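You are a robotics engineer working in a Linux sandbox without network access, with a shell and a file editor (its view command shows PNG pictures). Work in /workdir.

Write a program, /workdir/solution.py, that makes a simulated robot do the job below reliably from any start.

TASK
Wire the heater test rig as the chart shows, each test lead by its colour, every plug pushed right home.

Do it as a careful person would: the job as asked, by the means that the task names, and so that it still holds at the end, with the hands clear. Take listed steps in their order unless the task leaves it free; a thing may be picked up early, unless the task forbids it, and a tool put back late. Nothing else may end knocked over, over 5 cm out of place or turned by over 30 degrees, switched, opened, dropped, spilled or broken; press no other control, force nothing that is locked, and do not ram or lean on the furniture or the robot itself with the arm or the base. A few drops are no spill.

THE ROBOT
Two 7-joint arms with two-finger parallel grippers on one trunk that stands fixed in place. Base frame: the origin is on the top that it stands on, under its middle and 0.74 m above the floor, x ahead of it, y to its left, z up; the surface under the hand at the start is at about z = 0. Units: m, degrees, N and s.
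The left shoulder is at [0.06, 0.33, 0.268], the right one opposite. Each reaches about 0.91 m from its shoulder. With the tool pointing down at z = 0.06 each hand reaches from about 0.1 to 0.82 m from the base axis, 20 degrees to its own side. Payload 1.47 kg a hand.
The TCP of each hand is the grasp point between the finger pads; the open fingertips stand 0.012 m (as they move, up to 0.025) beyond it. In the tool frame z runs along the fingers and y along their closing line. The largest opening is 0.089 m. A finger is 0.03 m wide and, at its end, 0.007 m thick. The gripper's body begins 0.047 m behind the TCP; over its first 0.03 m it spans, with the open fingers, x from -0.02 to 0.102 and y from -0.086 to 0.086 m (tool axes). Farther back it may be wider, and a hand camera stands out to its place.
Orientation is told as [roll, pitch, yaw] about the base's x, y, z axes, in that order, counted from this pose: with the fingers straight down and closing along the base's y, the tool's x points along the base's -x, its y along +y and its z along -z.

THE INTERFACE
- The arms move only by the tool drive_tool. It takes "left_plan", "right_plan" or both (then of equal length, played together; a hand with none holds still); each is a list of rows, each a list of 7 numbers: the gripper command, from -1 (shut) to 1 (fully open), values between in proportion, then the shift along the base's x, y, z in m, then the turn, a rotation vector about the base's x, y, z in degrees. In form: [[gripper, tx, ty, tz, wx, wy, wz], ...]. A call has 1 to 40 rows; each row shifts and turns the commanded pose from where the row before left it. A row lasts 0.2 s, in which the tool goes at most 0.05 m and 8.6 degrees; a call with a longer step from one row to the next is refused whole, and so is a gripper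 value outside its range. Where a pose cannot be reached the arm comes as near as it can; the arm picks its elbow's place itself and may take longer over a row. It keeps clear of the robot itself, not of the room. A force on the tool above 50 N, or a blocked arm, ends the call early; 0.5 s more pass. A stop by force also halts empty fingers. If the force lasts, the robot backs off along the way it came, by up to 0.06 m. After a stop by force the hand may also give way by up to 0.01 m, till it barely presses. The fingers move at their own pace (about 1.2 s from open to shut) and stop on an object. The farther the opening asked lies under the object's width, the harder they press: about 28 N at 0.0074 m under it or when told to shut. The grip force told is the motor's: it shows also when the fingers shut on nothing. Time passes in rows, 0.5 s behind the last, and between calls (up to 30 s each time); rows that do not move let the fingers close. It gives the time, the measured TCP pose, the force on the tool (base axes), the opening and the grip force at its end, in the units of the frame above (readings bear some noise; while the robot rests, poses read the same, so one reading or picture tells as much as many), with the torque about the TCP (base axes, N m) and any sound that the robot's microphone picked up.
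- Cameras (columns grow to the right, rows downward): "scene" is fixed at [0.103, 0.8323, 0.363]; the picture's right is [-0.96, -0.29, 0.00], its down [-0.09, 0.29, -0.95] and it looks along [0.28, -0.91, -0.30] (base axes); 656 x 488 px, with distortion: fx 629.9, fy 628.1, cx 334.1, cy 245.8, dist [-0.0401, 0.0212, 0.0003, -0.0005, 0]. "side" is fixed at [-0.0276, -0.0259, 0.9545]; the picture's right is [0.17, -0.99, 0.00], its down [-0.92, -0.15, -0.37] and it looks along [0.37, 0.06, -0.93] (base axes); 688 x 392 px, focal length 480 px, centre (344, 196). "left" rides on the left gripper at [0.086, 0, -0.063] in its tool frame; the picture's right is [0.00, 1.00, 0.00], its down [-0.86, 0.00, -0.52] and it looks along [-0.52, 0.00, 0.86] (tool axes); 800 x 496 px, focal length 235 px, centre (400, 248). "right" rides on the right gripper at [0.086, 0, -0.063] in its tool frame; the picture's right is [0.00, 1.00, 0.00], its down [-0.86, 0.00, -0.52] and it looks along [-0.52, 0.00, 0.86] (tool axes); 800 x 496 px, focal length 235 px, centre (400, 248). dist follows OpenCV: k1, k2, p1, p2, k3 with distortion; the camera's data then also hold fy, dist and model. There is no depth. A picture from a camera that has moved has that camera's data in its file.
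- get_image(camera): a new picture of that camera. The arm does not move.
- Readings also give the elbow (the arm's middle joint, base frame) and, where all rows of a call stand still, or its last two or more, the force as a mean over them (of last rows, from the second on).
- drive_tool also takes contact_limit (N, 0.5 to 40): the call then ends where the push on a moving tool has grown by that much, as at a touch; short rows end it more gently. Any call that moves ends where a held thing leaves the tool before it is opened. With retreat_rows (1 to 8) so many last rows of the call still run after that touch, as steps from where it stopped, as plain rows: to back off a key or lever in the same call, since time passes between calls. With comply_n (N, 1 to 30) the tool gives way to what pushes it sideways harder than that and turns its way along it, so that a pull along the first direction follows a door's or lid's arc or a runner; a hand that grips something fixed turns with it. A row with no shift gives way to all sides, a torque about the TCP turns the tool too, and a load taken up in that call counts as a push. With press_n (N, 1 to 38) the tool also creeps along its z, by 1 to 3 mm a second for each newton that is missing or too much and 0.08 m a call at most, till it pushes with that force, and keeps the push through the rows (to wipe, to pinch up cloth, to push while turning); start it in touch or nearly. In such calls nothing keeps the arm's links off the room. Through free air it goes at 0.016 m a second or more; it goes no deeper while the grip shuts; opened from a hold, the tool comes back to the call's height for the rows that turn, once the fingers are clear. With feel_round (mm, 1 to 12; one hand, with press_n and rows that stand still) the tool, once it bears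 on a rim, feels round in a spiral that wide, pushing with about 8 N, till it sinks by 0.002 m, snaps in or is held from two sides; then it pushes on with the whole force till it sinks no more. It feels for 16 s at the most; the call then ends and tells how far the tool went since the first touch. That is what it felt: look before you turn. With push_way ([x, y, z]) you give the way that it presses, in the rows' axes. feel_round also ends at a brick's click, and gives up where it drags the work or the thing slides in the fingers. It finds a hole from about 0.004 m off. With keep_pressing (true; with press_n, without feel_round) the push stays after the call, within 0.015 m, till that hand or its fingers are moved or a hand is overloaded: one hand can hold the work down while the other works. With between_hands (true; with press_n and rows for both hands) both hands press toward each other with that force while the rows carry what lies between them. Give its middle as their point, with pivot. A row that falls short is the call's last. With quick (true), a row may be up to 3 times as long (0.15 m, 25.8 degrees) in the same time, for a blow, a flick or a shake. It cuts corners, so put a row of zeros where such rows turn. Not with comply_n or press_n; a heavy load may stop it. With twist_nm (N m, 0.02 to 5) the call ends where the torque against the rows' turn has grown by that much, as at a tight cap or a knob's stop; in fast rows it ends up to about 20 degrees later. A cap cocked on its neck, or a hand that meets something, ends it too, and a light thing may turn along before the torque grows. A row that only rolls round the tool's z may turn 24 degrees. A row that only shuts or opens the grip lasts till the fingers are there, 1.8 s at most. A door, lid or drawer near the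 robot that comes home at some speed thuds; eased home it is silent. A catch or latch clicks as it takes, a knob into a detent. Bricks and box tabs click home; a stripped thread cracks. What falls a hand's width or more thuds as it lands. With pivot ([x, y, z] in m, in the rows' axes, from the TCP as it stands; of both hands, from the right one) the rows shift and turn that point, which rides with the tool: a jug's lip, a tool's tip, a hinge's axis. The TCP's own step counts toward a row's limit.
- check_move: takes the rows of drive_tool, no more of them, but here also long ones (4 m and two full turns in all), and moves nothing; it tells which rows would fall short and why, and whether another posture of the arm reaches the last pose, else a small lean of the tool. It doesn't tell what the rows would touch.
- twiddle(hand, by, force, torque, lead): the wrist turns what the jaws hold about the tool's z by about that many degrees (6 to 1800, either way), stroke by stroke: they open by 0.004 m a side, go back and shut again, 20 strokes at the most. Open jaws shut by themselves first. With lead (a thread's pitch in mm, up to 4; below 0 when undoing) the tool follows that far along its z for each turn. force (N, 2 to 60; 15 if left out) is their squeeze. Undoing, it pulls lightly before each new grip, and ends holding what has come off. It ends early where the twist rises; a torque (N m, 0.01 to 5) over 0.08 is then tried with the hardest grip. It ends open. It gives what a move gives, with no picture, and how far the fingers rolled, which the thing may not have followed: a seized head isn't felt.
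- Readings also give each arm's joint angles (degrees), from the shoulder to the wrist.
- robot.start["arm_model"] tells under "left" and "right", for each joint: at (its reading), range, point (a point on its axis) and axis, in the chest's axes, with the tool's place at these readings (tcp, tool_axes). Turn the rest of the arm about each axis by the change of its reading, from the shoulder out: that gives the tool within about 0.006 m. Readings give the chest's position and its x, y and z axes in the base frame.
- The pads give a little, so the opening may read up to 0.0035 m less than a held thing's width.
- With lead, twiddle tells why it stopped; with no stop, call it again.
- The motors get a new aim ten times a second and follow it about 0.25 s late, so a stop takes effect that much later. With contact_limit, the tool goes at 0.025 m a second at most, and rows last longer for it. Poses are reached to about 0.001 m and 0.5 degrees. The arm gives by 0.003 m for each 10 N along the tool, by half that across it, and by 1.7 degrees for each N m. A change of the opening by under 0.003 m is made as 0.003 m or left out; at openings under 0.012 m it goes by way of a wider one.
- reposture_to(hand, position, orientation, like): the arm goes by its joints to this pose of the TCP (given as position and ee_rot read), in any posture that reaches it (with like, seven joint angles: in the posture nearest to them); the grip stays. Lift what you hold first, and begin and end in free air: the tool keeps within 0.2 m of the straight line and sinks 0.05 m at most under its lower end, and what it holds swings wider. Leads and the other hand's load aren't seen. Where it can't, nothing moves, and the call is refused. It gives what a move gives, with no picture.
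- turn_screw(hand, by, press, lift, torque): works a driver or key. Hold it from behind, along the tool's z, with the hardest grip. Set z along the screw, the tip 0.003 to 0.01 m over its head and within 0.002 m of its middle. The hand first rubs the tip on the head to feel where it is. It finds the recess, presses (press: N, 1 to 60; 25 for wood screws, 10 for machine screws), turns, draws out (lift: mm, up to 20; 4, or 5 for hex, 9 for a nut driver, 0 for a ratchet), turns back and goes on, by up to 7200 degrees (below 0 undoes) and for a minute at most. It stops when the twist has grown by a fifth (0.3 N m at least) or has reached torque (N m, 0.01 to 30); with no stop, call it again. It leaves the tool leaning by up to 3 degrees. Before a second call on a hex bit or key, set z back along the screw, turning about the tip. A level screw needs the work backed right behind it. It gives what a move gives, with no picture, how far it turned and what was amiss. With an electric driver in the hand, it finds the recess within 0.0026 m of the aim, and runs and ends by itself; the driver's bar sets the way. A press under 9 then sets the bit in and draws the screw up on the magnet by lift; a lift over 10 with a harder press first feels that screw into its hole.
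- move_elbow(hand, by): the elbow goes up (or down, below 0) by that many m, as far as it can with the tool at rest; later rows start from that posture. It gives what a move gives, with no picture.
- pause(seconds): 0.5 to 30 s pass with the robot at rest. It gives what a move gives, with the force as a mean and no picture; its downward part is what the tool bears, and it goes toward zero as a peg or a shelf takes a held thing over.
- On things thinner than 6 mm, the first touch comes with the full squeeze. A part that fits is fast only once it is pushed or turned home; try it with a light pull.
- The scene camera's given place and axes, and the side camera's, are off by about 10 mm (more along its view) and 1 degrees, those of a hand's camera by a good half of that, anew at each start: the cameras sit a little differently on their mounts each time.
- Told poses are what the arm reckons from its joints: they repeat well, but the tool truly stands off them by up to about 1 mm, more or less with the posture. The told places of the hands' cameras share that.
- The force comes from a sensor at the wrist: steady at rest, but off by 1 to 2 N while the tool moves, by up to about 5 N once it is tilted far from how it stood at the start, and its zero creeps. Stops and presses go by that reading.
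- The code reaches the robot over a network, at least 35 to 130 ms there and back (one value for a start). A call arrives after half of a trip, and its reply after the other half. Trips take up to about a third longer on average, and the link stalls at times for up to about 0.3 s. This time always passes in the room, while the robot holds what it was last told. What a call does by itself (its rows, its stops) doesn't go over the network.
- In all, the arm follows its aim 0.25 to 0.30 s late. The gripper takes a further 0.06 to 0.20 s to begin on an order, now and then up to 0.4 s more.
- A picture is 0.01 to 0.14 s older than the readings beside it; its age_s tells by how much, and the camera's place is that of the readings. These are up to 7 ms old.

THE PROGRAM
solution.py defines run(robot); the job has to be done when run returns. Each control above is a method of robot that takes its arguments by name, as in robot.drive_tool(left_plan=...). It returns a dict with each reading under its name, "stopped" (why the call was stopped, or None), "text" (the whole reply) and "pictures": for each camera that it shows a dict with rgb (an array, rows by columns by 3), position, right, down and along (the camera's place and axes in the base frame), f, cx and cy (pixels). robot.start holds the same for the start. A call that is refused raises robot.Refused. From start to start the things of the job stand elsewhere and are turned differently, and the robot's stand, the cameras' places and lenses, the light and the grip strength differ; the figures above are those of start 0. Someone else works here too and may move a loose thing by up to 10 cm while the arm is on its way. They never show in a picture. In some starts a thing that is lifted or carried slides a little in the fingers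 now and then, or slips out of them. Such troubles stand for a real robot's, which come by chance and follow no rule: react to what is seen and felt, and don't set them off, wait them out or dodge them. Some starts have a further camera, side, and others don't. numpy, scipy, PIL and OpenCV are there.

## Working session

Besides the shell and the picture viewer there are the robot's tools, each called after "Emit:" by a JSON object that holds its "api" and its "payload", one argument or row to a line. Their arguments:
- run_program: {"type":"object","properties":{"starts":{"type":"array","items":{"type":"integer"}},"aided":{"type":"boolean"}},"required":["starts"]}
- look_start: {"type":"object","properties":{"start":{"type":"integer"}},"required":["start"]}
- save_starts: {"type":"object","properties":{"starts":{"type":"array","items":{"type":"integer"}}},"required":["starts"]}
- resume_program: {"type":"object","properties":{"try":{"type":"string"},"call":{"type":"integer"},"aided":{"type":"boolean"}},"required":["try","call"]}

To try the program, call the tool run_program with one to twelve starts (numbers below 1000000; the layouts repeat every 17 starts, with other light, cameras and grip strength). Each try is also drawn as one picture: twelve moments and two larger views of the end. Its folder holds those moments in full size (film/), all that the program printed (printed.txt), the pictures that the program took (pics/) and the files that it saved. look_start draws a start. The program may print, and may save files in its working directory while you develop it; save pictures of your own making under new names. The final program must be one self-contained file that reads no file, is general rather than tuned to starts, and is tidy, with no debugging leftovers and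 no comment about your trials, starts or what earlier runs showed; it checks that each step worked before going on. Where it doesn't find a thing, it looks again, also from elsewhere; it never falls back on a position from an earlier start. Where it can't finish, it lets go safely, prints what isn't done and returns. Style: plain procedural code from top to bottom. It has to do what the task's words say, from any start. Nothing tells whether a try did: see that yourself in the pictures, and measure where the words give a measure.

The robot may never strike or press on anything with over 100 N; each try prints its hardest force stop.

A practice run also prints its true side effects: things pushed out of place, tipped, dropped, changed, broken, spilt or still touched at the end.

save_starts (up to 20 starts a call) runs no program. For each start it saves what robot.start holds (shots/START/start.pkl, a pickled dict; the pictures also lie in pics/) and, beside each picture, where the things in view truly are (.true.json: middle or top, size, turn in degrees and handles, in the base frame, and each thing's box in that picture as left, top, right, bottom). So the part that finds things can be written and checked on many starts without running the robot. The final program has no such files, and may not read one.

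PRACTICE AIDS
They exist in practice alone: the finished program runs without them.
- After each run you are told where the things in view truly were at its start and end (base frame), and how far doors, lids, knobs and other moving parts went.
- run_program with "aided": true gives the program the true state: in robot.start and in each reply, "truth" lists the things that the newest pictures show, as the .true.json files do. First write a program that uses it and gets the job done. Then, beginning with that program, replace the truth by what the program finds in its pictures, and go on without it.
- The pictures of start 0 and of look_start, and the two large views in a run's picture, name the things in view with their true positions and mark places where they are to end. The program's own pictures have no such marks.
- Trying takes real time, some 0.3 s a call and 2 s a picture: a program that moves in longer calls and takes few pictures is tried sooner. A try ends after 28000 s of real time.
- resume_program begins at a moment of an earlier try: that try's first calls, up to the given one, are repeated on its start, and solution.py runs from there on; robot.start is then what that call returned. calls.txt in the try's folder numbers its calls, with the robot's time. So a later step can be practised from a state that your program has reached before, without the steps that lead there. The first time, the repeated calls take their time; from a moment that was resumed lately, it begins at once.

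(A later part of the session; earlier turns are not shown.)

```bash
cd /workdir && cat src/10_motion.py src/20_see.py
```

```text
# ---------------------------------------------------------------- moving the arms
# A pose is [x, y, z, yaw, pitch, roll]. Its yaw is counted on through whole turns,
# so that it also tells how far the wrist is wound.

def unit(degrees):
    return np.array([np.cos(np.radians(degrees)), np.sin(np.radians(degrees))])


def bearing(vector):
    return np.degrees(np.arctan2(vector[1], vector[0]))


def wrap(degrees):
    return (degrees + 180.0) % 360.0 - 180.0


def axes_of(pose):
    return Rotation.from_euler("ZYX", pose[3:], degrees=True).as_matrix() @ FINGERS_DOWN


def shoulder(job, hand):
    return np.array(job["robot"].start["arm_model"][hand]["point"][0][:2])


def winding(job, hand, xy, yaw):
    """How far the wrist is wound: 180 is the middle of its range, 0 and 360 are its ends."""
    return yaw - bearing(np.asarray(xy[:2]) - shoulder(job, hand))


def measured(job, hand):
    reply = job["reply"]
    position = reply[hand + "_position"]
    roll, pitch, yaw = reply[hand + "_ee_rot"]
    sense = np.sign(job["robot"].start["arm_model"][hand]["axis"][6][2])
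    wound = 180.0 + sense * reply[hand + "_joint angles"][6]
    yaw += 360.0 * round((wound - winding(job, hand, position, yaw)) / 360.0)
    return np.array([*position, yaw, pitch, roll])


def wound_yaw(job, hand, xy, yaw):
    """That yaw with as many whole turns as keep the wrist within its range."""
    usual = 180.0 - 20.0 * HANDS[hand]
    return yaw + 360.0 * round((usual - winding(job, hand, xy, yaw)) / 360.0)


def wrist_strain(job, hand, xy, yaw):
    """By how many degrees the yaw would have to be less to keep the wrist off the ends of its range, with the elbow tucked in."""
    offset = xy[:2] - shoulder(job, hand)
    wound = winding(job, hand, xy, yaw) + np.clip(4.0 * (0.45 - np.linalg.norm(offset)), 0.0, 0.65) * bearing(offset)
    return wound - np.clip(wound, 20.0, 340.0)


def rows_through(start, poses, gap, step, turn):
    grip = float(np.clip(2.0 * gap / FULL_GAP - 1.0, -1.0, 1.0))
    rows = []
    for goal in poses:
        change = np.asarray(goal, float) - start
        count = int(max(1, np.ceil(np.linalg.norm(change[:3]) / step), np.ceil(np.linalg.norm(change[3:]) / turn)))
        for k in range(count):
            before, after = start + change * k / count, start + change * (k + 1) / count
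            spin = Rotation.from_matrix(axes_of(after) @ axes_of(before).T).as_rotvec(degrees=True)
            rows.append([grip, *(change[:3] / count).tolist(), *spin.tolist()])
        start = start + change
    return rows


def drive(job, hand, rows, **options):
    job["reply"] = job["robot"].drive_tool(**{hand + "_plan": rows}, **options)
    job["heard"] += str(job["reply"].get("heard"))
    trace(job, hand, rows, options)
    return job["reply"]


def miss(pose, goal):
    """How far a pose is from a goal, in multiples of what the arm usually misses by."""
    return max(np.linalg.norm(pose[:3] - goal[:3]) / 0.001, np.abs(pose[3:] - goal[3:]).max() / 0.7)


def move(job, hand, poses, gap=None, step=0.04, **options):
    """Goes through the poses along straight lines. Tells whether the hand got there."""
    if gap is not None:
        job["gap"][hand] = gap
    rows = rows_through(job["aim"][hand], poses, job["gap"][hand], step, 7.5)
    stopped = None
    for first in range(0, len(rows), 40):
        stopped = drive(job, hand, rows[first:first + 40], **options)["stopped"]
        if stopped:
            break
    goal, now = np.array(poses[-1], float), measured(job, hand)
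    job["aim"][hand] = goal if miss(now, goal) < 1.0 and not stopped else now
    return miss(now, goal) < 4.0 and not stopped


def set_fingers(job, hand, gap):
    """Opens or shuts the fingers where the hand stands, and gives the opening that they came to."""
    move(job, hand, [job["aim"][hand]], gap)
    return job["reply"][hand + "_finger_gap"]


def load(job, hand):
    """The force on the hand, less what its sensor last read in free air."""
    return np.array(job["reply"][hand + "_wrist_force"]) - job["tare"][hand]


def at_height(pose, height):
    return np.array([*pose[:2], height, *pose[3:]])


def drawn_back(pose, distance):
    return np.r_[pose[:3] - distance * axes_of(pose)[:, 2], pose[3:]]


def columns(job, hand):
    """Where the arms' feet and the robot's body stand, each with how far this hand has to keep from it.

    Nearer to its own foot, the arm would have to swing its elbow far out."""
    return [(shoulder(job, arm), 0.235 if arm == hand else 0.19) for arm in HANDS] + [(np.array([-0.02, 0.0]), 0.14)]


def leeway(job, hand, xy):
    """How much nearer to the robot itself a hand at that place could come."""
    return min(np.linalg.norm(xy[:2] - middle) - radius for middle, radius in columns(job, hand))


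def spare_reach(job, hand, pose):
    """How much farther from its shoulder a hand that points down at that place could go."""
    return 0.06 + np.sqrt(0.645 ** 2 - (pose[2] - 0.02) ** 2) - np.linalg.norm(pose[:2] - shoulder(job, hand))


def within_reach(job, hand, pose, margin=0.0):
    return leeway(job, hand, pose) > margin and spare_reach(job, hand, pose) > 0.0


def kept_off(job, hand, pose, margin):
    """The nearest pose with that much leeway."""
    pose = np.array(pose, float)
    for middle, radius in columns(job, hand):
        offset = pose[:2] - middle
        pose[:2] = middle + offset * max(1.0, (radius + margin) / np.linalg.norm(offset))
    return pose


def above(job, hand, pose, height):
    """The pose at that height over this one; the higher it is, the more room the hand needs beside the robot itself."""
    return kept_off(job, hand, at_height(pose, height), np.interp(height, [CARRY_Z, HOVER_Z, TRAVEL_Z], [0.0, 0.025, 0.06]))


def arm_at(model, angles):
    """The tool's place and axes and the elbow's place, in the chest's axes, at these joint angles."""
    turns = Rotation.from_rotvec(np.array(model["axis"]) * np.radians(angles - np.array(model["at"]))[:, None])
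    spin, shift, elbow = np.eye(3), np.zeros(3), None
    for joint, (turn, point) in enumerate(zip(turns.as_matrix(), np.array(model["point"]))):
        if joint == 3:
            elbow = spin @ point + shift
        shift = shift + spin @ (point - turn @ point)
        spin = spin @ turn
    return spin @ model["tcp"] + shift, spin @ np.array(model["tool_axes"]).T, elbow


def posture(job, hand, pose):
    """Joint angles for a pose with the elbow up and tucked in, away from whatever stands beside the robot."""
    model, foot = job["robot"].start["arm_model"][hand], shoulder(job, hand)
    goal, axes = pose[:3] - np.array(job["reply"]["chest position"]), axes_of(pose)
    low, high = np.array(model["range"]).T + np.outer([1.0, -1.0], [45.0, 7.0, 7.0, 7.0, 7.0, 7.0, 5.0])

    def misses(angles):
        tcp, tool, elbow = arm_at(model, angles)
        return np.r_[tcp - goal, 0.3 * Rotation.from_matrix(tool @ axes.T).as_rotvec(),
                     0.03 * max(0.0, HANDS[hand] * (elbow[1] - foot[1]) + 0.05),
                     2e-5 * angles[[2, 4]], 1e-4 * max(0.0, abs(angles[0]) - 110.0)]

    swing = model["axis"][0][2] * bearing(pose[:2] - foot)
    wrist = np.sign(model["axis"][6][2]) * (winding(job, hand, pose, pose[3]) - 180.0)
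    guess = np.clip([swing, 0.0, 0.0, 115.0, 0.0, 70.0, wrist], low + 1.0, high - 1.0)
    return least_squares(misses, guess, bounds=(low, high), max_nfev=40).x


def reposture(job, hand, pose, angles):
    """Takes the arm by its joints to a pose, in the posture nearest to these angles. Tells whether the robot would."""
    try:
        job["reply"] = job["robot"].reposture_to(hand=hand, position=pose[:3].tolist(), like=angles.tolist(),
                                                 orientation=[float(wrap(a)) for a in pose[:2:-1]])
        trace(job, hand, [], "reposture")
    except job["robot"].Refused as refusal:
        note("refused", refusal)
        return False
    job["aim"][hand] = measured(job, hand)
    return True


def tuck_in(job, hand):
    """Brings an arm that has drifted from its best posture back to it, in steps so small that the hand stays in its place."""
    pose = job["aim"][hand]
    if pose[2] < CARRY_Z - 0.01:
        return
    best, stride = posture(job, hand, pose), 25.0 if pose[2] < 0.2 else 45.0
    for _ in range(7):
        angles = np.array(job["reply"][hand + "_joint angles"])
        drift = np.abs(best - angles).max()
        if drift < 22.0 or not reposture(job, hand, pose, angles + (best - angles) * min(1.0, stride / drift)):
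            return
        if np.abs(best - job["reply"][hand + "_joint angles"]).max() > drift - 5.0:
            return


def glide(job, hand, poses, gap=None, step=0.04, **options):
    """Like move, but in short stretches, between which the elbow is kept in. Tells whether nothing held the hand back."""
    for goal in poses:
        start = job["aim"][hand]
        count = int(np.ceil(np.linalg.norm((goal - start) / [0.09, 0.09, 0.2, 100.0, 20.0, 20.0])))
        for pose in np.linspace(start, goal, count + 1)[1:]:
            tuck_in(job, hand)
            move(job, hand, [pose], gap, step, **options)
            stopped = job["reply"]["stopped"]
            if stopped and ("as was asked" not in stopped or np.linalg.norm(load(job, hand)) > 2.5):
                return False
            if not stopped and miss(job["aim"][hand], pose) > 15.0 and min(pose[2], job["aim"][hand][2]) > 0.16:
                reposture(job, hand, pose, posture(job, hand, pose))
    return True


def travel(job, hand, pose):
    """Takes the empty hand through free air to a pose, in a good posture. Tells whether it got there."""
    pose, foot = np.array(pose, float), shoulder(job, hand)
    if job["aim"][hand][2] < TRAVEL_Z - 0.005:
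        move(job, hand, [above(job, hand, job["aim"][hand], height) for height in (HOVER_Z, TRAVEL_Z)])
    over = above(job, hand, pose, max(pose[2], TRAVEL_Z))
    near, far = sorted([job["aim"][hand], over], key=lambda end: np.linalg.norm(end[:2] - foot))
    swing = bearing(far[:2] - foot) - bearing(near[:2] - foot)
    if abs(swing) > 35.0 and np.linalg.norm(far[:2] - foot) > 0.5 and near[2] > 0.4:
        # The arm makes its wide swings drawn in, clear of what stands around the bench.
        drawn_in = kept_off(job, hand, [*foot + 0.38 * unit(bearing(far[:2] - foot)), 0.35, near[3] + swing, 0.0, 0.0], 0.06)
        reposture(job, hand, drawn_in, posture(job, hand, drawn_in))
    if not reposture(job, hand, over, posture(job, hand, over)) or np.abs(job["aim"][hand] - over)[3] > 30.0:
        return False
    return move(job, hand, [at_height(over, pose[2]), pose], LOOK_GAP)


def park(job, hand):
    """Takes the hand high up in front of its own shoulder, out of the other's way."""
    for ahead, height in ((0.26, 0.61), (0.30, 0.54), (0.36, 0.44)):
        xy = shoulder(job, hand) + [ahead, 0.0]
        if travel(job, hand, [*xy, height, wound_yaw(job, hand, xy, 45.0 * HANDS[hand]), 0.0, 0.0]):
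            return


def take_turn(job, hand):
    """Clears the bench of the other arm, so that this one can work."""
    for other in HANDS:
        if other != hand and other in job["out"]:
            park(job, other)
    job["out"] = {hand}


# ---------------------------------------------------------------- pictures and geometry

def placed(picture, mount):
    """The picture with its camera's place corrected by the mount's error (shift and turn, in camera axes)."""
    axes = np.column_stack([picture["right"], picture["down"], picture["along"]])
    return {"rgb": picture["rgb"], "f": picture["f"], "centre": np.array([picture["cx"], picture["cy"]]) - 0.5,
            "eye": np.asarray(picture["position"]) + axes @ mount[:3],
            "axes": axes @ Rotation.from_rotvec(mount[3:]).as_matrix()}


def project(view, points):
    local = (points - view["eye"]) @ view["axes"]
    return local[..., :2] / np.maximum(local[..., 2:], 1e-4) * view["f"] + view["centre"]


def rays(view, pixels):
    flat = (np.asarray(pixels, float) - view["centre"]) / view["f"]
    return np.concatenate([flat, np.ones_like(flat[..., :1])], -1) @ view["axes"].T


def onto_level(view, pixels, height):
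    ways = rays(view, pixels)
    return view["eye"] + ways * (height - view["eye"][2]) / np.minimum(ways[..., 2:], -1e-4)


def sample(image, pixels, outside=0.0):
    grid = np.asarray(pixels, np.float32)
    flat = grid if grid.ndim == 3 else grid.reshape(-1, 1, 2)
    values = cv2.remap(image, flat[..., 0], flat[..., 1], cv2.INTER_LINEAR, borderValue=(outside,) * 3)
    return values.reshape(grid.shape[:-1] + image.shape[2:])


def from_frame(frame, ahead, left, height=0.0):
    """Base coordinates of points given in a level frame [x, y, yaw]."""
    ahead, left, height = np.broadcast_arrays(ahead, left, height)
    c, s = unit(frame[2])
    return np.stack([frame[0] + c * ahead - s * left, frame[1] + s * ahead + c * left, height], -1)


def into_frame(frame, points):
    offset = np.asarray(points)[..., :2] - np.asarray(frame[:2])
    return offset @ unit(frame[2]), offset @ unit(frame[2] + 90.0)


def disc(radius):
    return cv2.getStructuringElement(cv2.MORPH_ELLIPSE, (2 * radius + 1, 2 * radius + 1))


def blobs(mask, smallest, largest):
    """Middles of the roundish patches of a mask."""
    _, _, stats, middles = cv2.connectedComponentsWithStats(mask.astype(np.uint8))
    width, height, area = stats[1:, 2], stats[1:, 3], stats[1:, 4]
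    keep = (area >= smallest) & (area <= largest) & (width < 2.5 * height) & (height < 2.5 * width)
    keep &= area > 0.45 * width * height
    return middles[1:][keep]


# ---------------------------------------------------------------- the rig and its chart

def brassiness(rgb):
    """How much yellower than the picture as a whole each pixel is."""
    image = cv2.GaussianBlur(rgb.astype(np.float32), (0, 0), 0.7)
    warm, cold = (image[..., 0] + image[..., 1]) / 2.0, image[..., 2]
    return warm - cold * np.median((warm + 1.0) / (cold + 1.0))


def best_row(points, spacings, slack):
    """Finds the sockets' pattern (five pairs in a row) among points of a plane.

    Gives the count of matches, the row's middle, and the step that stands for 1 m along the sockets' y."""
    best = (0.0, None, None)
    first, second = np.triu_indices(10, 4)
    span = SOCKET_Y[first] - SOCKET_Y[second]
    for a in points:
        for b in points[points[:, 1] < a[1]]:
            steps = (a - b) / span[:, None]
            scale = np.linalg.norm(steps, axis=1)
            fits = (scale > spacings[0]) & (scale < spacings[1])
            if not fits.any():
                continue
            middles = a - steps[fits] * SOCKET_Y[first[fits], None]
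            row = middles[:, None] + steps[fits][:, None] * SOCKET_Y[None, :, None]
            apart = np.linalg.norm(row[:, :, None] - points, axis=-1).min(-1) / scale[fits, None]
            score = np.clip(1.2 - 0.4 * apart / slack, 0.0, 1.0) * (apart < slack)
            k = score.sum(1).argmax()
            if score[k].sum() > best[0]:
                best = (score[k].sum(), middles[k], steps[fits][k])
    return best


def find_rig(view):
    """The rig's frame, roughly, from the row of brass rings on its dark face; None if it isn't seen."""
    brass = brassiness(view["rgb"])
    grey = cv2.GaussianBlur(view["rgb"].astype(np.float32).mean(2), (0, 0), 1.0)
    ground = cv2.morphologyEx(grey, cv2.MORPH_OPEN, disc(9))
    rise = cv2.morphologyEx(brass, cv2.MORPH_TOPHAT, disc(12)) / (ground + 10.0)
    best = (8.0, None, None)
    for level in (0.6, 0.45, 0.3, 0.2):
        mask = ndimage.binary_fill_holes((rise > level) & (ground < 0.75 * np.median(grey)))
        spots = onto_level(view, blobs(mask, 12, 700), SOCKET_Z)[:, :2]
        spots = spots[np.linalg.norm(spots, axis=1) < 1.0]
        if 8 <= len(spots) <= 60:
            best = max(best, best_row(spots, (0.8, 1.27), 0.006), key=lambda row: row[0])
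    _, middle, step = best
    if middle is None:
        return None
    # The row's true length tells how far it is from the camera.
    rig = np.r_[view["eye"][:2] + (middle - view["eye"][:2]) / np.linalg.norm(step), bearing(step) - 90.0]
    return rig if len(find_rings(view, rig)) >= 2 else None


def find_rings(view, rig):
    """Pixels of the empty sockets' middles, by socket number, looked for near where the rig's frame puts them."""
    cell, half, aside, above = 0.0004, 24, 45, 60
    brass = brassiness(view["rgb"])
    radius = cell * np.hypot(*np.mgrid[-half:half + 1, -half:half + 1])
    pattern = cv2.GaussianBlur(((radius < RING_RADIUS) & (radius > HOLE_RADIUS)).astype(np.float32), (0, 0), 1.5)
    ups, lefts = cell * np.mgrid[-half - above:half + above + 1, -half - aside:half + aside + 1]
    found = {}
    for k, y in enumerate(SOCKET_Y):
        pixels = project(view, from_frame(rig, 0.0, y + lefts, SOCKET_Z + ups))
        match = cv2.matchTemplate(sample(brass, pixels), pattern, cv2.TM_CCOEFF_NORMED)
        row, column = np.unravel_index(match.argmax(), match.shape)
        if match.max() > 0.8 and 0 < row < 2 * above and 0 < column < 2 * aside:
            up = row - above + peak_shift(match[row - 1:row + 2, column])
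            left = column - aside + peak_shift(match[row, column - 1:column + 2])
            found[k] = project(view, from_frame(rig, 0.0, y + left * cell, SOCKET_Z + up * cell))
    return found


def peak_shift(three):
    return 0.5 * (three[0] - three[2]) / min(three[0] - 2.0 * three[1] + three[2], -1e-9)
```

```bash
cd /workdir && cat src/25_chart.py src/30_plugs.py src/40_survey.py
```

```text
def tint(rgb, ground):
    """Logs of red to green, of blue to green and of green itself, each against the ground's."""
    ratio = np.log((rgb + 6.0) / (ground + 6.0))
    return np.stack([ratio[..., 0] - ratio[..., 1], ratio[..., 2] - ratio[..., 1], ratio[..., 1]], -1)


def read_chart(view):
    """The colour that the chart gives each socket, from its row of dots; None if they don't make five pairs."""
    image = cv2.GaussianBlur(view["rgb"].astype(np.float32), (0, 0), 0.7)
    value = image.max(2)
    ground = cv2.morphologyEx(value, cv2.MORPH_OPEN, disc(9))
    rise = np.log((cv2.morphologyEx(value, cv2.MORPH_OPEN, disc(3)) + 5.0) / (ground + 5.0))
    best = (9.0, None, None)
    for level in (0.3, 0.45, 0.6):
        spots = blobs(rise > level, 25, 400)
        spots = spots[onto_level(view, spots, 0.12)[:, :2] @ view["axes"][:2, 2] > 0.5][:, ::-1]
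        if 10 <= len(spots) <= 80:
            best = max(best, best_row(spots, (250.0, 1000.0), 0.008), key=lambda row: row[0])
    if best[1] is None:
        return None
    dots = (best[1] + SOCKET_Y[:, None] * best[2])[:, ::-1]
    shades = sample(cv2.blur(image, (3, 3)), dots)
    paper = shades[shades.min(1).argmax()]
    note("chart", best[0], "")
    names = list(COLOURS)
    apart = np.linalg.norm(tint(shades, paper)[:, None, :2] - np.array([COLOURS[name] for name in names]), axis=-1)
    wiring = [names[k] for k in apart.argmin(1)]
    return wiring if all(wiring.count(name) == 2 for name in names) else None


# ---------------------------------------------------------------- the leads
# A plug's place is a level frame [x, y, heading of its pin].

def bench_colour(view, rig):
    """The colour of the bare bench in front of the rig, as this picture shows it."""
    points = from_frame(rig, *lattice(np.arange(-0.3, -0.02, 0.005), np.arange(-0.4, 0.4, 0.005)))
    shades = sample(view["rgb"], project(view, points)).astype(np.float32)
    shades = shades[shades.min(1) > 20.0] + 6.0
    return np.median(shades / shades[:, 1:2], 0) * np.median(shades[:, 1]) - 6.0


def plan_view(view, rig, frame, depth, width, cell, height=PLUG_RADIUS):
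    """The bench around a frame as seen from straight above, with how much of each lead's colour each cell shows."""
    ahead, left = np.arange(-depth / 2, depth / 2, cell), np.arange(-width / 2, width / 2, cell)
    pixels = project(view, from_frame(frame, ahead[:, None], left[None, :], height))
    rows, columns = view["rgb"].shape[:2]
    seen = ((pixels > 1.0) & (pixels < [columns - 2.0, rows - 2.0])).all(-1)
    image = sample(view["rgb"], np.clip(pixels, 0.0, [columns - 1.0, rows - 1.0]))
    red, blue, light = cv2.split(tint(cv2.GaussianBlur(image.astype(np.float32), (0, 0), 0.7), bench_colour(view, rig)))
    cool = cv2.GaussianBlur(blue - red, (0, 0), 0.0012 / cell)
    bare = ((np.abs(cool) < 0.045) & (light > -1.0)).astype(np.float32)
    shade, weight = (cv2.GaussianBlur(layer, (0, 0), 0.012 / cell) for layer in (light * bare, bare))
    pale = cv2.dilate(np.where(cool < 0.22, cool, 0.0) * (light * weight > shade + 0.1 * weight), disc(round(0.002 / cell)))
    deep_red = cv2.dilate(red + 2.0 * np.minimum(blue, 0.0), disc(round(0.0016 / cell))) > 0.38
    shares = {"white": (light - shade / (weight + 1e-4) + blue) / 0.25 * (pale > 0.04) * (np.abs(cool) < 0.22),
              "brown": (red + 0.17 * np.minimum(blue, 0.0)) / 0.28 * ~deep_red, "red": red / 0.65 * deep_red,
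              "yellow": -(blue + np.maximum(red, 0.0)) / 0.55, "blue": (blue - red) / 0.75}
    layers = {name: (np.clip(1.25 * share - 0.25, 0.0, 1.0) * seen).astype(np.float32) for name, share in shares.items()}
    layers["unseen"] = (~seen).astype(np.float32)
    return {"frame": frame, "corner": np.array([left[0], ahead[0]]), "cell": cell, "layers": layers, "image": image}


def read_plan(plan, layer, points, outside=0.0):
    ahead, left = into_frame(plan["frame"], points)
    return sample(layer, (np.stack([left, ahead], -1) - plan["corner"]) / plan["cell"], outside)


def spread(places, ahead, left):
    """Points given in a plug's own frame, for each of many places: an array of places by points by x and y."""
    places = np.asarray(places, float).reshape(-1, 3)
    c, s = unit(places[:, 2:])
    return np.stack([places[:, :1] + c * ahead - s * left, places[:, 1:2] + s * ahead + c * left], -1)


def lattice(*ticks):
    return np.stack([axis.ravel() for axis in np.meshgrid(*ticks, indexing="ij")])


def likeness(plan, colour, places):
    """How much what lies at each place looks like a plug of that colour with the start of its cord, up to 1."""
    ahead, left = lattice(np.arange(-0.040, 0.0211, 0.002), np.arange(-0.0105, 0.011, 0.0015))
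    radius = np.interp(ahead, [PLUG_BACK - 0.001, PLUG_BACK + 0.001, BODY_BACK], [CORD_RADIUS, 0.0036, PLUG_RADIUS])
    inside = np.minimum(radius - np.abs(left), BODY_FRONT + 0.0015 - ahead)
    shape = np.clip(0.5 + inside / 0.002, 0.0, 1.0)
    counts = (ahead < BODY_FRONT + 0.002) | (np.abs(left) > 0.0025) | (colour != "white")
    shape = shape[counts] - shape[counts].mean()
    shown = read_plan(plan, plan["layers"][colour], spread(places, ahead[counts], left[counts]))
    shown -= shown.mean(1, keepdims=True)
    return 2.0 * (shown @ shape) / ((shown ** 2).sum(1) + shape @ shape)


def settle(plan, colour, place, shift, turn, rounds):
    """Moves a place, in ever smaller steps, to where it fits a plug best. Gives the place and its likeness."""
    steps = lattice(*[[-1.0, 0.0, 1.0]] * 3).T
    for _ in range(rounds):
        shifts = spread(place, steps[:, 0] * shift, steps[:, 1] * shift / 2.0)[0]
        trials = np.column_stack([shifts, place[2] + steps[:, 2] * turn])
        scores = likeness(plan, colour, trials)
        place, shift, turn = trials[scores.argmax()], shift * 0.65, turn * 0.65
    return place, scores.max()


def trace_cord(plan, colour, place, count):
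    """Up to so many places along the cord behind a plug, a centimetre apart."""
    spots = [np.r_[place[:2] + PLUG_BACK * unit(place[2]), place[2]]]
    turns, lengths = np.arange(-24.0, 25.0, 4.0), -np.arange(0.003, 0.022, 0.003)
    for _ in range(count):
        trials = np.column_stack([np.tile(spots[-1][:2], (len(turns), 1)), spots[-1][2] + turns])
        shown = read_plan(plan, plan["layers"][colour], spread(trials, lengths, 0.0)).mean(1) - 0.003 * np.abs(turns)
        if shown.max() < 0.15:
            break
        heading = trials[shown.argmax(), 2]
        spots.append(np.r_[spots[-1][:2] - 0.01 * unit(heading), heading])
    return spots[1:]


def find_plugs(plan, colour):
    """Places that look like a plug of that colour, each with its likeness, the likeliest first."""
    near, around = (cv2.GaussianBlur(plan["layers"][colour], (0, 0), size / plan["cell"]) for size in (0.004, 0.014))
    bulk = near - around
    peaks = np.argwhere((bulk > 0.25) & (around < 0.5) & (bulk >= ndimage.maximum_filter(bulk, round(0.012 / plan["cell"]))))
    found = []
    for peak in sorted(peaks, key=lambda cell: -bulk[tuple(cell)])[:40]:
        left, ahead = plan["corner"] + peak[::-1] * plan["cell"]
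        along, headings = lattice(np.arange(-0.016, 0.0161, 0.004), np.arange(0.0, 360.0, 12.0))
        trials = np.column_stack([from_frame(plan["frame"], ahead, left)[:2] + (along * unit(headings)).T, headings])
        scores = likeness(plan, colour, trials)
        best = trials[scores.argmax()]
        turned = trials[(scores * (np.abs(wrap(headings - best[2])) > 90.0)).argmax()]
        for start in (best, turned):
            place, score = settle(plan, colour, start, 0.003, 5.0, 8)
            found.append((place, score - 0.025 * (4 - len(trace_cord(plan, colour, place, 4)))))
    plugs = []
    for place, score in sorted(found, key=lambda fit: -fit[1]):
        if score > 0.5 and all(np.linalg.norm(place[:2] - other[:2]) > 0.035 for other, _ in plugs):
            plugs.append((place, score))
    return plugs


# ---------------------------------------------------------------- getting to know the bench

def photograph(job, hand, tag):
    job["reply"] = job["robot"].pause(seconds=0.5)
    reply = job["robot"].get_image(camera=hand)
    job["truth"] = reply.get("truth")
    keep(job, hand, reply["pictures"][hand], tag)
    return reply["pictures"][hand]


def look(job, hand, tag):
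    return placed(photograph(job, hand, tag), job["mount"].get(hand, np.zeros(6)))


def facing(job, hand, rig, back, left, height, turn=0.0, pitch=0.0):
    """A pose in front of the rig's face, moved along it as far as it takes to keep the wrist well off its shoulder."""
    joint = np.r_[shoulder(job, hand), job["reply"]["chest position"][2]]
    for aside in sorted(np.arange(-0.14, 0.3, 0.01), key=abs):
        place = from_frame(rig, -back, left - HANDS[hand] * aside, height)
        pose = np.array([*place, wound_yaw(job, hand, place, rig[2] + turn), pitch, 0.0])
        if np.linalg.norm(drawn_back(pose, WRIST_BACK)[:3] - joint) > 0.29:
            break
    return kept_off(job, hand, pose, 0.04)


def search_rig(job):
    """Looks about until the row of sockets is in sight."""
    for hand, y, yaw in (("left", -0.05, 0), ("left", -0.26, 20), ("left", -0.2, -20), ("left", 0.10, 25), ("left", 0.05, -25),
                         ("right", -0.05, -10)):
        take_turn(job, hand)
        xy = [0.26, y]
        if travel(job, hand, [*xy, 0.22, wound_yaw(job, hand, xy, yaw), -22.0, 0.0]):
            rig = find_rig(look(job, hand, "search"))
            if rig is not None:
                return hand, rig
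    return None, None


def fit_mount(sightings, rig):
    """The camera's mount error and the rig's frame that best explain the rings seen from several poses,
    and by how many pixels most of them still miss."""
    def misses(guess):
        errors = [guess[:3] / 0.012, guess[3:6] / 0.02]
        for picture, rings in sightings:
            sockets = from_frame(guess[6:], 0.0, SOCKET_Y[list(rings)], SOCKET_Z)
            errors.append((project(placed(picture, guess[:6]), sockets) - list(rings.values())).ravel())
        return np.concatenate(errors)

    guess = np.r_[np.zeros(6), rig]
    for loss in ("soft_l1", "cauchy"):
        guess = least_squares(misses, guess, x_scale=[0.001] * 8 + [0.1], loss=loss).x
    return guess[:6], guess[6:], np.percentile(np.abs(misses(guess)), 80)


def calibrate(job, hand, rig):
    """Views the sockets from several poses to learn how the hand's camera sits and where the rig stands."""
    side = HANDS[hand]
    sightings, mount, error = [], np.zeros(6), np.inf
    stations = [(0.12, 0.0, 0.17, 0, -30), (0.09, 0.05, 0.13, 0, 0), (0.10, -0.06, 0.13, 45, -15), (0.08, 0.04, 0.12, 0, -35),
                (0.11, 0.10, 0.14, -30, -15), (0.14, 0.0, 0.20, 25, -20), (0.10, 0.12, 0.15, 10, -25)]
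    for back, left, height, turn, pitch in stations:
        pose = facing(job, hand, rig, back, side * left, height, side * turn, pitch)
        if not within_reach(job, hand, pose) or not approach(job, hand, pose):
            continue
        picture = photograph(job, hand, "calib")
        view = placed(picture, mount)
        rings, seen = find_rings(view, rig), None if sightings else find_rig(view)
        if seen is not None and len(find_rings(view, seen)) >= len(rings):
            rig, rings = seen, find_rings(view, seen)
        if len(rings) >= 4:
            sightings.append((picture, rings))
            mount, rig, error = fit_mount(sightings, rig)
            note("calib", hand, len(rings), np.round(mount, 4), np.round(rig, 4), round(error, 2))
        if len(sightings) >= 5 and error < 1.0:
            break
    if len(sightings) < 3 or error > 1.5:
        return False
    job["mount"][hand], job["rig"][hand] = mount, rig
    return True


def approach(job, hand, pose):
    """Goes straight to a pose that is near, else by way of a new posture."""
    change = np.abs(pose - job["aim"][hand])
    if np.linalg.norm(change[:3]) < 0.2 and change[3] < 60.0:
        glide(job, hand, [pose], LOOK_GAP)
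    return miss(job["aim"][hand], pose) < 4.0 or travel(job, hand, pose)


def study_chart(job, hand):
    """Reads the chart behind the rig, from as many places as it takes."""
    for back, left, height, pitch in ((0.05, 0.0, 0.28, -55), (0.10, 0.05, 0.25, -55), (0.02, -0.04, 0.30, -52),
                                      (0.05, 0.16, 0.26, -55), (0.02, 0.26, 0.24, -50)):
        if travel(job, hand, facing(job, hand, job["rig"][hand], back, HANDS[hand] * left, height, 0.0, pitch)):
            wiring = read_chart(look(job, hand, "chart"))
            if wiring:
                return wiring
    return None
```

```bash
cd /workdir && cat src/50_plan.py
```

```text
# ---------------------------------------------------------------- choosing what to take, and how

def sockets_of(job, colour):
    return [k for k, name in enumerate(job["wiring"]) if name == colour]


def empty_sockets(job, colour):
    return [k for k in sockets_of(job, colour) if k not in job["seated"]]


def finished(job):
    return [colour for colour in COLOURS if not empty_sockets(job, colour)]


def lying_over(job, colour):
    """The finished leads whose loops may lie over this one, and would be lifted with it."""
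    return [] if colour == job["uppermost"] else finished(job)


def seat(rig, socket):
    """The place of a plug that is right home in that socket."""
    return np.array([*from_frame(rig, -BODY_FRONT, SOCKET_Y[socket])[:2], rig[2]])


def setbacks(job, kind, place):
    """How often something of that kind has gone wrong at that place, or near it."""
    return sum(max(0.0, 1.0 - np.linalg.norm(place[:2] - where[:2]) / 0.04) for what, where in job["setbacks"] if what == kind)


def loose_plugs(job, hand, view, plan, colour):
    """The plugs of a colour that lie on the bench, with their likeness; not the rig, the seated plugs or the arms' feet."""
    rig, plugs = job["rig"][hand], []
    for place, score in find_plugs(plan, colour):
        ahead, left = into_frame(rig, place)
        raised = onto_level(view, project(view, np.array([*place[:2], PLUG_RADIUS])), SOCKET_Z)
        on_rig = ahead > -0.003 and abs(left) < RIG_HALF_LENGTH + 0.5 * ahead
        seated = any(np.linalg.norm(raised[:2] - seat(rig, k)[:2]) < 0.015 for k in sockets_of(job, colour) if k in job["seated"])
        on_foot = any(np.linalg.norm(place[:2] - shoulder(job, arm)) < 0.075 for arm in HANDS)
        score -= 0.12 * setbacks(job, colour, place)
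        if score > 0.6 and not (on_rig or seated or on_foot):
            plugs.append((place, score))
    return sorted(plugs, key=lambda plug: -plug[1])


def in_loops(job, rig, points, colours, margin=0.015):
    """Whether each point lies within the loop that one of these leads makes once it is plugged in."""
    ahead, left = into_frame(rig, points)
    inside = np.zeros(np.shape(ahead), bool)
    for colour in colours:
        first, second = SOCKET_Y[sockets_of(job, colour)]
        across, out = (2.0 * left - first - second) / (first - second + 2.0 * margin), ahead / (0.215 + margin - 0.4 * (first - second))
        inside |= np.abs(across) ** 3 + np.abs(out) ** 3 < 1.0
    return inside


def other_things(plan, colour):
    """A mask of all that isn't of this colour, and of what can't be seen."""
    return (np.max([layer for name, layer in plan["layers"].items() if name != colour], 0) > 0.45).astype(np.float32)


def bulky(plan, mask):
    """Those parts of a mask that are thicker than a cord or two."""
    return cv2.morphologyEx(mask, cv2.MORPH_OPEN, disc(round(0.004 / plan["cell"])))


def litter(plan, mask, places, half_length, inner, outer):
    """Square centimetres of a mask beside each place, from inner to outer on both sides of its middle line."""
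    ahead, side, left = lattice(np.arange(-half_length, half_length + 0.001, 0.002), [-1.0, 1.0], np.arange(inner + 0.001, outer, 0.002))
    return 0.04 * read_plan(plan, mask, spread(places, ahead, side * left), 1.0).sum(1)


def crowding(rig, plan, colour, places):
    """How hemmed in by other things and by the rig a plug of that colour would lie at each place; about 0.35 on a cord."""
    things = np.maximum(other_things(plan, colour), 0.5 * bulky(plan, other_things(plan, None)))
    haze = sum(2.0 * cv2.GaussianBlur(things, (0, 0), size / plan["cell"]) for size in (0.012, 0.025))
    points = spread(places, np.array([-0.07, -0.045, -0.025, -0.01, 0.0, 0.015]), 0.0)
    return read_plan(plan, haze, points, 1.0).mean(1) + 8.0 * np.maximum(0.0, into_frame(rig, points)[0].max(1) + 0.065)


def holds_along(plan, colour, place):
    """Places to hold a plug or its cord, each with how far it lies ahead of the plug's middle and how much is in the fingers' way."""
    alongs = np.arange(0.012, -0.026, -0.004)
    cord = trace_cord(plan, colour, place, 20)
    spots = [np.r_[place[:2] + along * unit(place[2]), place[2]] for along in alongs] + cord
    alongs = np.r_[alongs, PLUG_BACK - 0.01 * np.arange(1, len(cord) + 1)]
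    others, outer = other_things(plan, colour), WORK_GAP / 2 + 0.008
    across = np.clip(litter(plan, others, spots, 0.017, 0.0, 0.004) - 0.4 * (alongs > -0.002) - 0.08, 0.0, 0.4)
    beside = litter(plan, others, spots, 0.015, 0.004, 0.010) + litter(plan, other_things(plan, None), spots, 0.015, 0.010, outer)
    blocked = np.minimum(litter(plan, bulky(plan, others), spots, 0.016, 0.004, outer), 0.6)
    return zip(alongs, spots, 12.0 * (across + blocked) + np.where(alongs > PLUG_BACK, 1.5, 7.0) * np.minimum(beside, 1.5))


def grip_pose(spot, yaw, roll, radius):
    """The pose that holds a round thing lying at that spot with the lower fingertip just over the bench,
    and how far the thing's axis then is beyond the TCP."""
    lean = np.radians(abs(roll))
    beyond = TIP_REACH - (radius - 0.0004 - (WORK_GAP / 2 + 0.007) * np.sin(lean)) / np.cos(lean)
    return drawn_back(np.array([*spot[:2], radius, yaw, 0.0, roll]), beyond), beyond


def has_room(job, hand, pose):
    """Whether fingers, knuckles and camera stay off the rig and the seated plugs at that pose."""
    along, side, rise = lattice([-0.015, 0.0, 0.015], [-1.0, 1.0], np.arange(0.0, 0.1, 0.004))
    flare = np.interp(rise, [0.016, 0.018, 0.04, 0.048, 0.062, 0.068, 0.1], [0.0075, 0.012, 0.012, 0.018, 0.031, 0.045, 0.05])
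    back, across = lattice([0.03, 0.066, 0.102], [-0.045, 0.0, 0.045])
    outline = np.vstack([np.column_stack([along, side * (WORK_GAP / 2 + flare), TIP_REACH - rise]),
                         np.column_stack([back, across, np.full(9, -0.047)])])
    points = pose[:3] + outline @ axes_of(pose).T
    ahead, left = into_frame(job["rig"][hand], points)
    height = np.where(np.abs(left) < RIG_HALF_LENGTH + 0.003, 0.076 * (ahead > -0.003) + 0.022 * (ahead > 0.015), 0.0)
    for socket in job["seated"]:
        height = np.maximum(height, 0.042 * ((np.abs(left - SOCKET_Y[socket]) < 0.01) & (ahead > -0.046)))
    return bool(np.all((height == 0.0) | (points[:, 2] > height)))


def elbow_room(job, hand, xy):
    """How far that place on the bench lies within the stretch that this hand can come down on."""
    return min(leeway(job, hand, xy), spare_reach(job, hand, above(job, hand, xy, TRAVEL_Z)) + 0.005)


def can_hold_at(job, hand, xy, yaw, margin=0.0):
    return -8.0 < winding(job, hand, xy, yaw) < 368.0 and elbow_room(job, hand, xy) > margin


def loop_side(job, socket):
    """1 for the left one of a lead's two sockets, -1 for the right one."""
    return 1 if socket == min(sockets_of(job, job["wiring"][socket])) else -1


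def socket_yaw(job, hand, yaw, socket):
    """The yaw at the socket for a plug held at that yaw, turning the way that leaves its cord a plain loop."""
    lean = -60.0 * loop_side(job, socket)
    return yaw + wrap(job["rig"][hand][2] - yaw - lean) + lean


def can_plug_in(job, hand, yaw, socket, along=BODY_HOLD):
    before = from_frame(job["rig"][hand], along - PIN_TIP - 0.006, SOCKET_Y[socket])
    return can_hold_at(job, hand, before, socket_yaw(job, hand, yaw, socket), -0.007)


def ways_to_hold(job, spot):
    """Each hand and yaw that can hold something lying at that spot, and whether the hand then faces its way."""
    yaws = wrap(spot[2]) + 180.0 * np.arange(-3, 4)
    return [(hand, yaw, abs(wrap(yaw - spot[2])) < 90.0) for hand in job["rig"] for yaw in yaws if can_hold_at(job, hand, spot, yaw)]


def awkwardness(job, place, socket):
    """How doubtful it is that a plug coming to lie about there could be taken straight to that socket."""
    return np.mean([min([0.45 * (not (facing_on and can_plug_in(job, hand, yaw, socket)))
                         + 8.0 * max(0.0, 0.04 - elbow_room(job, hand, place)) + 0.003 * abs(wrist_strain(job, hand, place, yaw))
                         for hand, yaw, facing_on in ways_to_hold(job, place + [0.0, 0.0, turn])], default=2.0)
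                    for turn in (-20.0, 20.0)])


def lead_shapes(job, rig, socket):
    """Ways for a lead to lie with one plug in that socket: an array of ways by places along it by x, y and heading."""
    part = np.linspace(0.0, 1.0, 14)
    bow, swing = lattice(np.arange(0.0, 171.0, 8.0), np.arange(-70.0, 141.0, 5.0))
    turned = np.outer(bow, np.sin(np.pi / 2 * part) ** 2) + np.outer(swing, part * (2.0 - part))
    headings = rig[2] + 180.0 + loop_side(job, socket) * turned
    points = seat(rig, socket)[:2] + np.cumsum(np.moveaxis(unit(headings), 0, -1), 1) * LEAD_LENGTH / len(part)
    ahead, left = into_frame(rig, points)
    free = (ahead[:, -1] < -0.05) & (np.abs(left[:, -1]) < 0.26)
    for middle, _ in columns(job, None):
        free &= np.linalg.norm(points - middle, axis=-1).min(1) > 0.095
    return np.dstack([points, headings])[free]


def laying_way(job, hand, shape):
    """Poses that set the hanging far plug down at the end of a shape and pay the cord out along it toward the socket."""
    rig = job["rig"][hand]
    turns = wound_yaw(job, hand, shape[0], rig[2]) - rig[2]
    pin = np.r_[shape[-1, :2] + PIN_TIP * unit(shape[-1, 2]), shape[-1, 2]]
    marks, way = [pin, *shape[-2:3:-2]], []
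    for mark, part in zip(marks, np.linspace(0.0, 0.92, len(marks))):
        yaw = mark[2] - 180.0 + turns
        for _ in range(2):
            yaw -= wrist_strain(job, hand, mark[:2] + HANG_BEHIND * unit(yaw), yaw)
        height = TIP_REACH + (HANG_BELOW - TIP_REACH) * (1.0 - part ** 1.3) ** (1.0 / 1.3)
        way.append(np.array([*mark[:2] + HANG_BEHIND * unit(yaw), height, yaw, 0.0, 0.0]))
    return [at_height(way[0], HANG_BELOW + 0.04), way[0]] + [kept_off(job, hand, pose, 0.046 * (pose[2] > 0.14)) for pose in way[1:]]


def free_aloft(job, hand, pose):
    """Whether the hand can be at a high pose, clear of the parked arm and with bench under it."""
    offset = pose[:2] - shoulder(job, next(arm for arm in HANDS if arm != hand))
    return (within_reach(job, hand, pose) and np.linalg.norm(offset) > 0.235 and (pose[2] < 0.33 or HANDS[hand] * offset[1] > 0.14)
            and into_frame(job["rig"][hand], pose)[0] < -0.045)


def best_laying(job, plan, colour, hand):
    """For a lead with both ends loose: the socket for the plug that this hand takes, and the way there
    that leaves the far plug lying clear and ready. None if the hand has no such way."""
    rig, best = job["rig"][hand], {"cost": 2.0}
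    for socket, other in (sockets_of(job, colour), sockets_of(job, colour)[::-1]):
        if not can_plug_in(job, hand, wound_yaw(job, hand, seat(rig, socket), rig[2]), socket):
            continue
        shapes = lead_shapes(job, rig, socket)
        slack = LEAD_LENGTH - np.linalg.norm(shapes[:, -1, :2] - shapes[:, 1, :2], axis=1)
        costs = crowding(rig, plan, colour, shapes[:, -1]) + np.maximum(0.0, slack - 0.1)
        for k in np.argsort(costs):
            if costs[k] >= best["cost"]:
                break
            cost = costs[k] + awkwardness(job, shapes[k, -1], other)
            if cost < best["cost"]:
                way = laying_way(job, hand, shapes[k])
                cost += 0.002 * abs(wrap(way[0][3] + 180.0 - shapes[k, -1, 2]))
                if cost < best["cost"] and all(free_aloft(job, hand, pose) for pose in way[:-1]):
                    best = {"cost": cost, "socket": socket, "way": way, "far_end": shapes[k, -1]}
    return best if "way" in best else None


def least_lean(job, hand, spot, yaw, radius):
    """The most upright grip at that spot that has room, as grip_pose gives it; None if there is none."""
    for roll in (0, 4, -4, 8, -8, 10, -10, 12, -12, 15, -15):
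        pose, beyond = grip_pose(spot, yaw, roll, radius)
        if beyond < TIP_REACH - 0.001 and has_room(job, hand, pose):
            return pose, beyond
    return None, None


def best_grip(job, plan, plug):
    """The cheapest grip on that plug or its cord: one that serves to plug it in, else one to lay it down better.

    Where the plug comes with a grip, only those by the same hand at about the same yaw count."""
    grips, layings = [], plug["layings"]
    for along, spot, clutter in holds_along(plan, plug["colour"], plug["place"]):
        for hand, yaw, facing_on in ways_to_hold(job, spot):
            if (along < -0.07 and not facing_on) or ("pose" in plug and (hand != plug["hand"] or abs(yaw - plug["pose"][3]) > 80.0)):
                continue
            pose, beyond = least_lean(job, hand, spot, yaw, PLUG_RADIUS if along > PLUG_BACK else CORD_RADIUS)
            if pose is None:
                continue
            direct = facing_on and -0.021 < along < -0.003 and beyond < TIP_REACH - 0.002
            direct = direct and (hand in layings if layings else can_plug_in(job, hand, yaw, plug["socket"], along))
            cost = 20.0 * abs(along - BODY_HOLD) + 0.04 * abs(pose[5]) + clutter + 3.0 * (not direct) + 0.5 * (not facing_on)
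            cost += 10.0 * max(0.0, 0.06 - elbow_room(job, hand, spot))
            cost += 0.02 * abs(wrist_strain(job, hand, spot, yaw))
            cost += 4.0 * setbacks(job, hand, spot) + 2.5 * setbacks(job, "grip", spot)
            cost += 6.0 * in_loops(job, job["rig"][hand], spot, lying_over(job, plug["colour"]))
            if direct and layings:
                cost += min(2.5, 5.0 * (layings[hand]["cost"] - min(laying["cost"] for laying in layings.values())))
            grips.append(dict(plug, cost=cost, hand=hand, pose=pose, beyond=beyond, along=along, spot=spot, direct=direct, mess=clutter))
    return min(grips, key=lambda grip: grip["cost"], default=None)


def burial(job, rig, spot, colour):
    """How much that lead, once it is plugged in, would be in the way of a grip at that spot."""
    ahead, left = into_frame(rig, spot)
    under_plug = ahead > -0.075 and np.abs(left - SOCKET_Y[sockets_of(job, colour)]).min() < 0.05
    return 6.0 * in_loops(job, rig, spot, [colour], 0.025) + 15.0 * under_plug


def first_lead(job, rig, grips):
    """The lead to begin with, so that each other one keeps an end free to be taken in its turn; else the one nearest the rig."""
    lanes = {grip["colour"]: into_frame(rig, (grip["place"][:2] + grip["far_end"]) / 2.0)[0] for grip in grips}
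    ends = [(grip["colour"], grip["rank"], {name: burial(job, rig, grip["spot"], name) for name in lanes}) for grip in grips]

    def trouble(order):
        return sum(20.0 * turn * lanes[colour] + min((0.7 if turn else 1.0) * rank + sum(buried[name] for name in order[:turn])
                                                     for owner, rank, buried in ends if owner == colour)
                   for turn, colour in enumerate(order))

    note("order", min(permutations(lanes), key=trouble))
    return min(permutations(lanes), key=trouble)[0]


def grips_on_lead(job, hand, view, plan, colour):
    """The best grip on each loose plug of a lead."""
    rig, empty, grips = job["rig"][hand], empty_sockets(job, colour), []
    plugs = loose_plugs(job, hand, view, plan, colour)[:len(empty)]
    note("plugs", colour, [np.round([*into_frame(rig, p), wrap(p[2] - rig[2]), s], 3).tolist() for p, s in plugs])
    to_lay_out = plugs and len(empty) == 2 and colour != job["uppermost"]
    layings = {arm: best_laying(job, plan, colour, arm) for arm in job["rig"] if to_lay_out}
    for k, (place, score) in enumerate(plugs):
        far_end = plugs[1 - k][0][:2] if len(plugs) == 2 else place[:2] - LEAD_LENGTH * unit(place[2])
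        grip = best_grip(job, plan, {
            "colour": colour, "place": place, "score": score, "bench": plan, "far_end": far_end, "begun": len(empty) == 1,
            "socket": empty[0 if into_frame(rig, place)[1] > into_frame(rig, far_end)[1] else -1],
            "layings": {arm: laying for arm, laying in layings.items() if laying}})
        if grip:
            grips.append(dict(grip, rank=grip["cost"] + 15.0 * max(0.0, 0.78 - score) + 20.0 * (not grip["begun"])))
    return grips


def next_grip(job, hand, view):
    """The best grip that this view of the bench offers. A lead with one end in comes before the others."""
    rig = job["rig"][hand]
    plan = plan_view(view, rig, [*from_frame(rig, -0.17, 0.0)[:2], rig[2]], 0.58, 1.1, 0.001)
    grips = [grip for colour in COLOURS if empty_sockets(job, colour) for grip in grips_on_lead(job, hand, view, plan, colour)]
    urgent = [grip for grip in grips if (grip["begun"] or grip["colour"] == job["uppermost"]) and grip["cost"] < 16.0]
    if grips and not urgent:
        colour = first_lead(job, rig, grips)
        urgent = [grip for grip in grips if grip["colour"] == colour]
    return min(urgent, key=lambda grip: grip["rank"], default=None)


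def resting_pose(job, grip):
    """Where to set the hand down so that its plug comes to lie clear, within its cord's reach, and ready to be plugged in."""
    hand, colour, length = grip["hand"], grip["colour"], -grip["along"]
    rig, now = job["rig"][hand], job["aim"][hand]
    ahead, left, turn = lattice(np.arange(-0.30, -0.055, 0.012), np.arange(-0.30, 0.25, 0.02), np.arange(-120.0, 121.0, 20.0))
    spots, headings = from_frame(rig, ahead, left)[:, :2], grip["spot"][2] + now[3] - grip["pose"][3] + turn
    costs = np.abs(np.linalg.norm(spots - now[:2], axis=1) - 0.03) + 0.0008 * np.abs(turn)
    if length < 0.05:
        places = np.column_stack([spots + length * unit(headings).T, headings])
    else:
        trail = grip["place"][:2] - spots
        places = np.column_stack([spots + trail * np.minimum(1.0, length / np.linalg.norm(trail, axis=1))[:, None], bearing(trail.T)])
        costs += 0.003 * np.abs(wrap(places[:, 2] - headings))
    anchors = [from_frame(rig, -0.06, SOCKET_Y[k])[:2] for k in sockets_of(job, colour) if k in job["seated"]]
    chords = spots - (anchors[0] if anchors else grip["far_end"])
    spans, bends = np.linalg.norm(chords, axis=1) + length + 0.065 * len(anchors), np.abs(wrap(bearing(chords.T) - headings))
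    if anchors or colour == job["uppermost"]:
        costs += 0.002 * np.maximum(0.0, bends - 50.0) + np.maximum(0.0, 0.265 - spans) + np.where(spans > 0.36, np.inf, 0.0)
    else:
        costs += 0.002 * np.maximum(0.0, bends - 15.0) + 2.0 * np.maximum(0.0, 0.39 - spans)
    costs += crowding(rig, grip["bench"], colour, places) + 0.5 * in_loops(job, rig, places, lying_over(job, colour))
    best = (np.inf, None)
    for k in np.argsort(costs):
        if costs[k] >= best[0]:
            break
        pose = np.array([*spots[k], TIP_REACH + 0.002, now[3] + turn[k], 0.0, 0.0])
        if can_hold_at(job, hand, pose, pose[3]) and has_room(job, hand, pose):
            cost = costs[k] + 2.5 * awkwardness(job, places[k], grip["socket"]) + 0.1 * setbacks(job, "laid", pose)
            best = min(best, (cost, pose), key=lambda choice: choice[0])
    return best[1]
```

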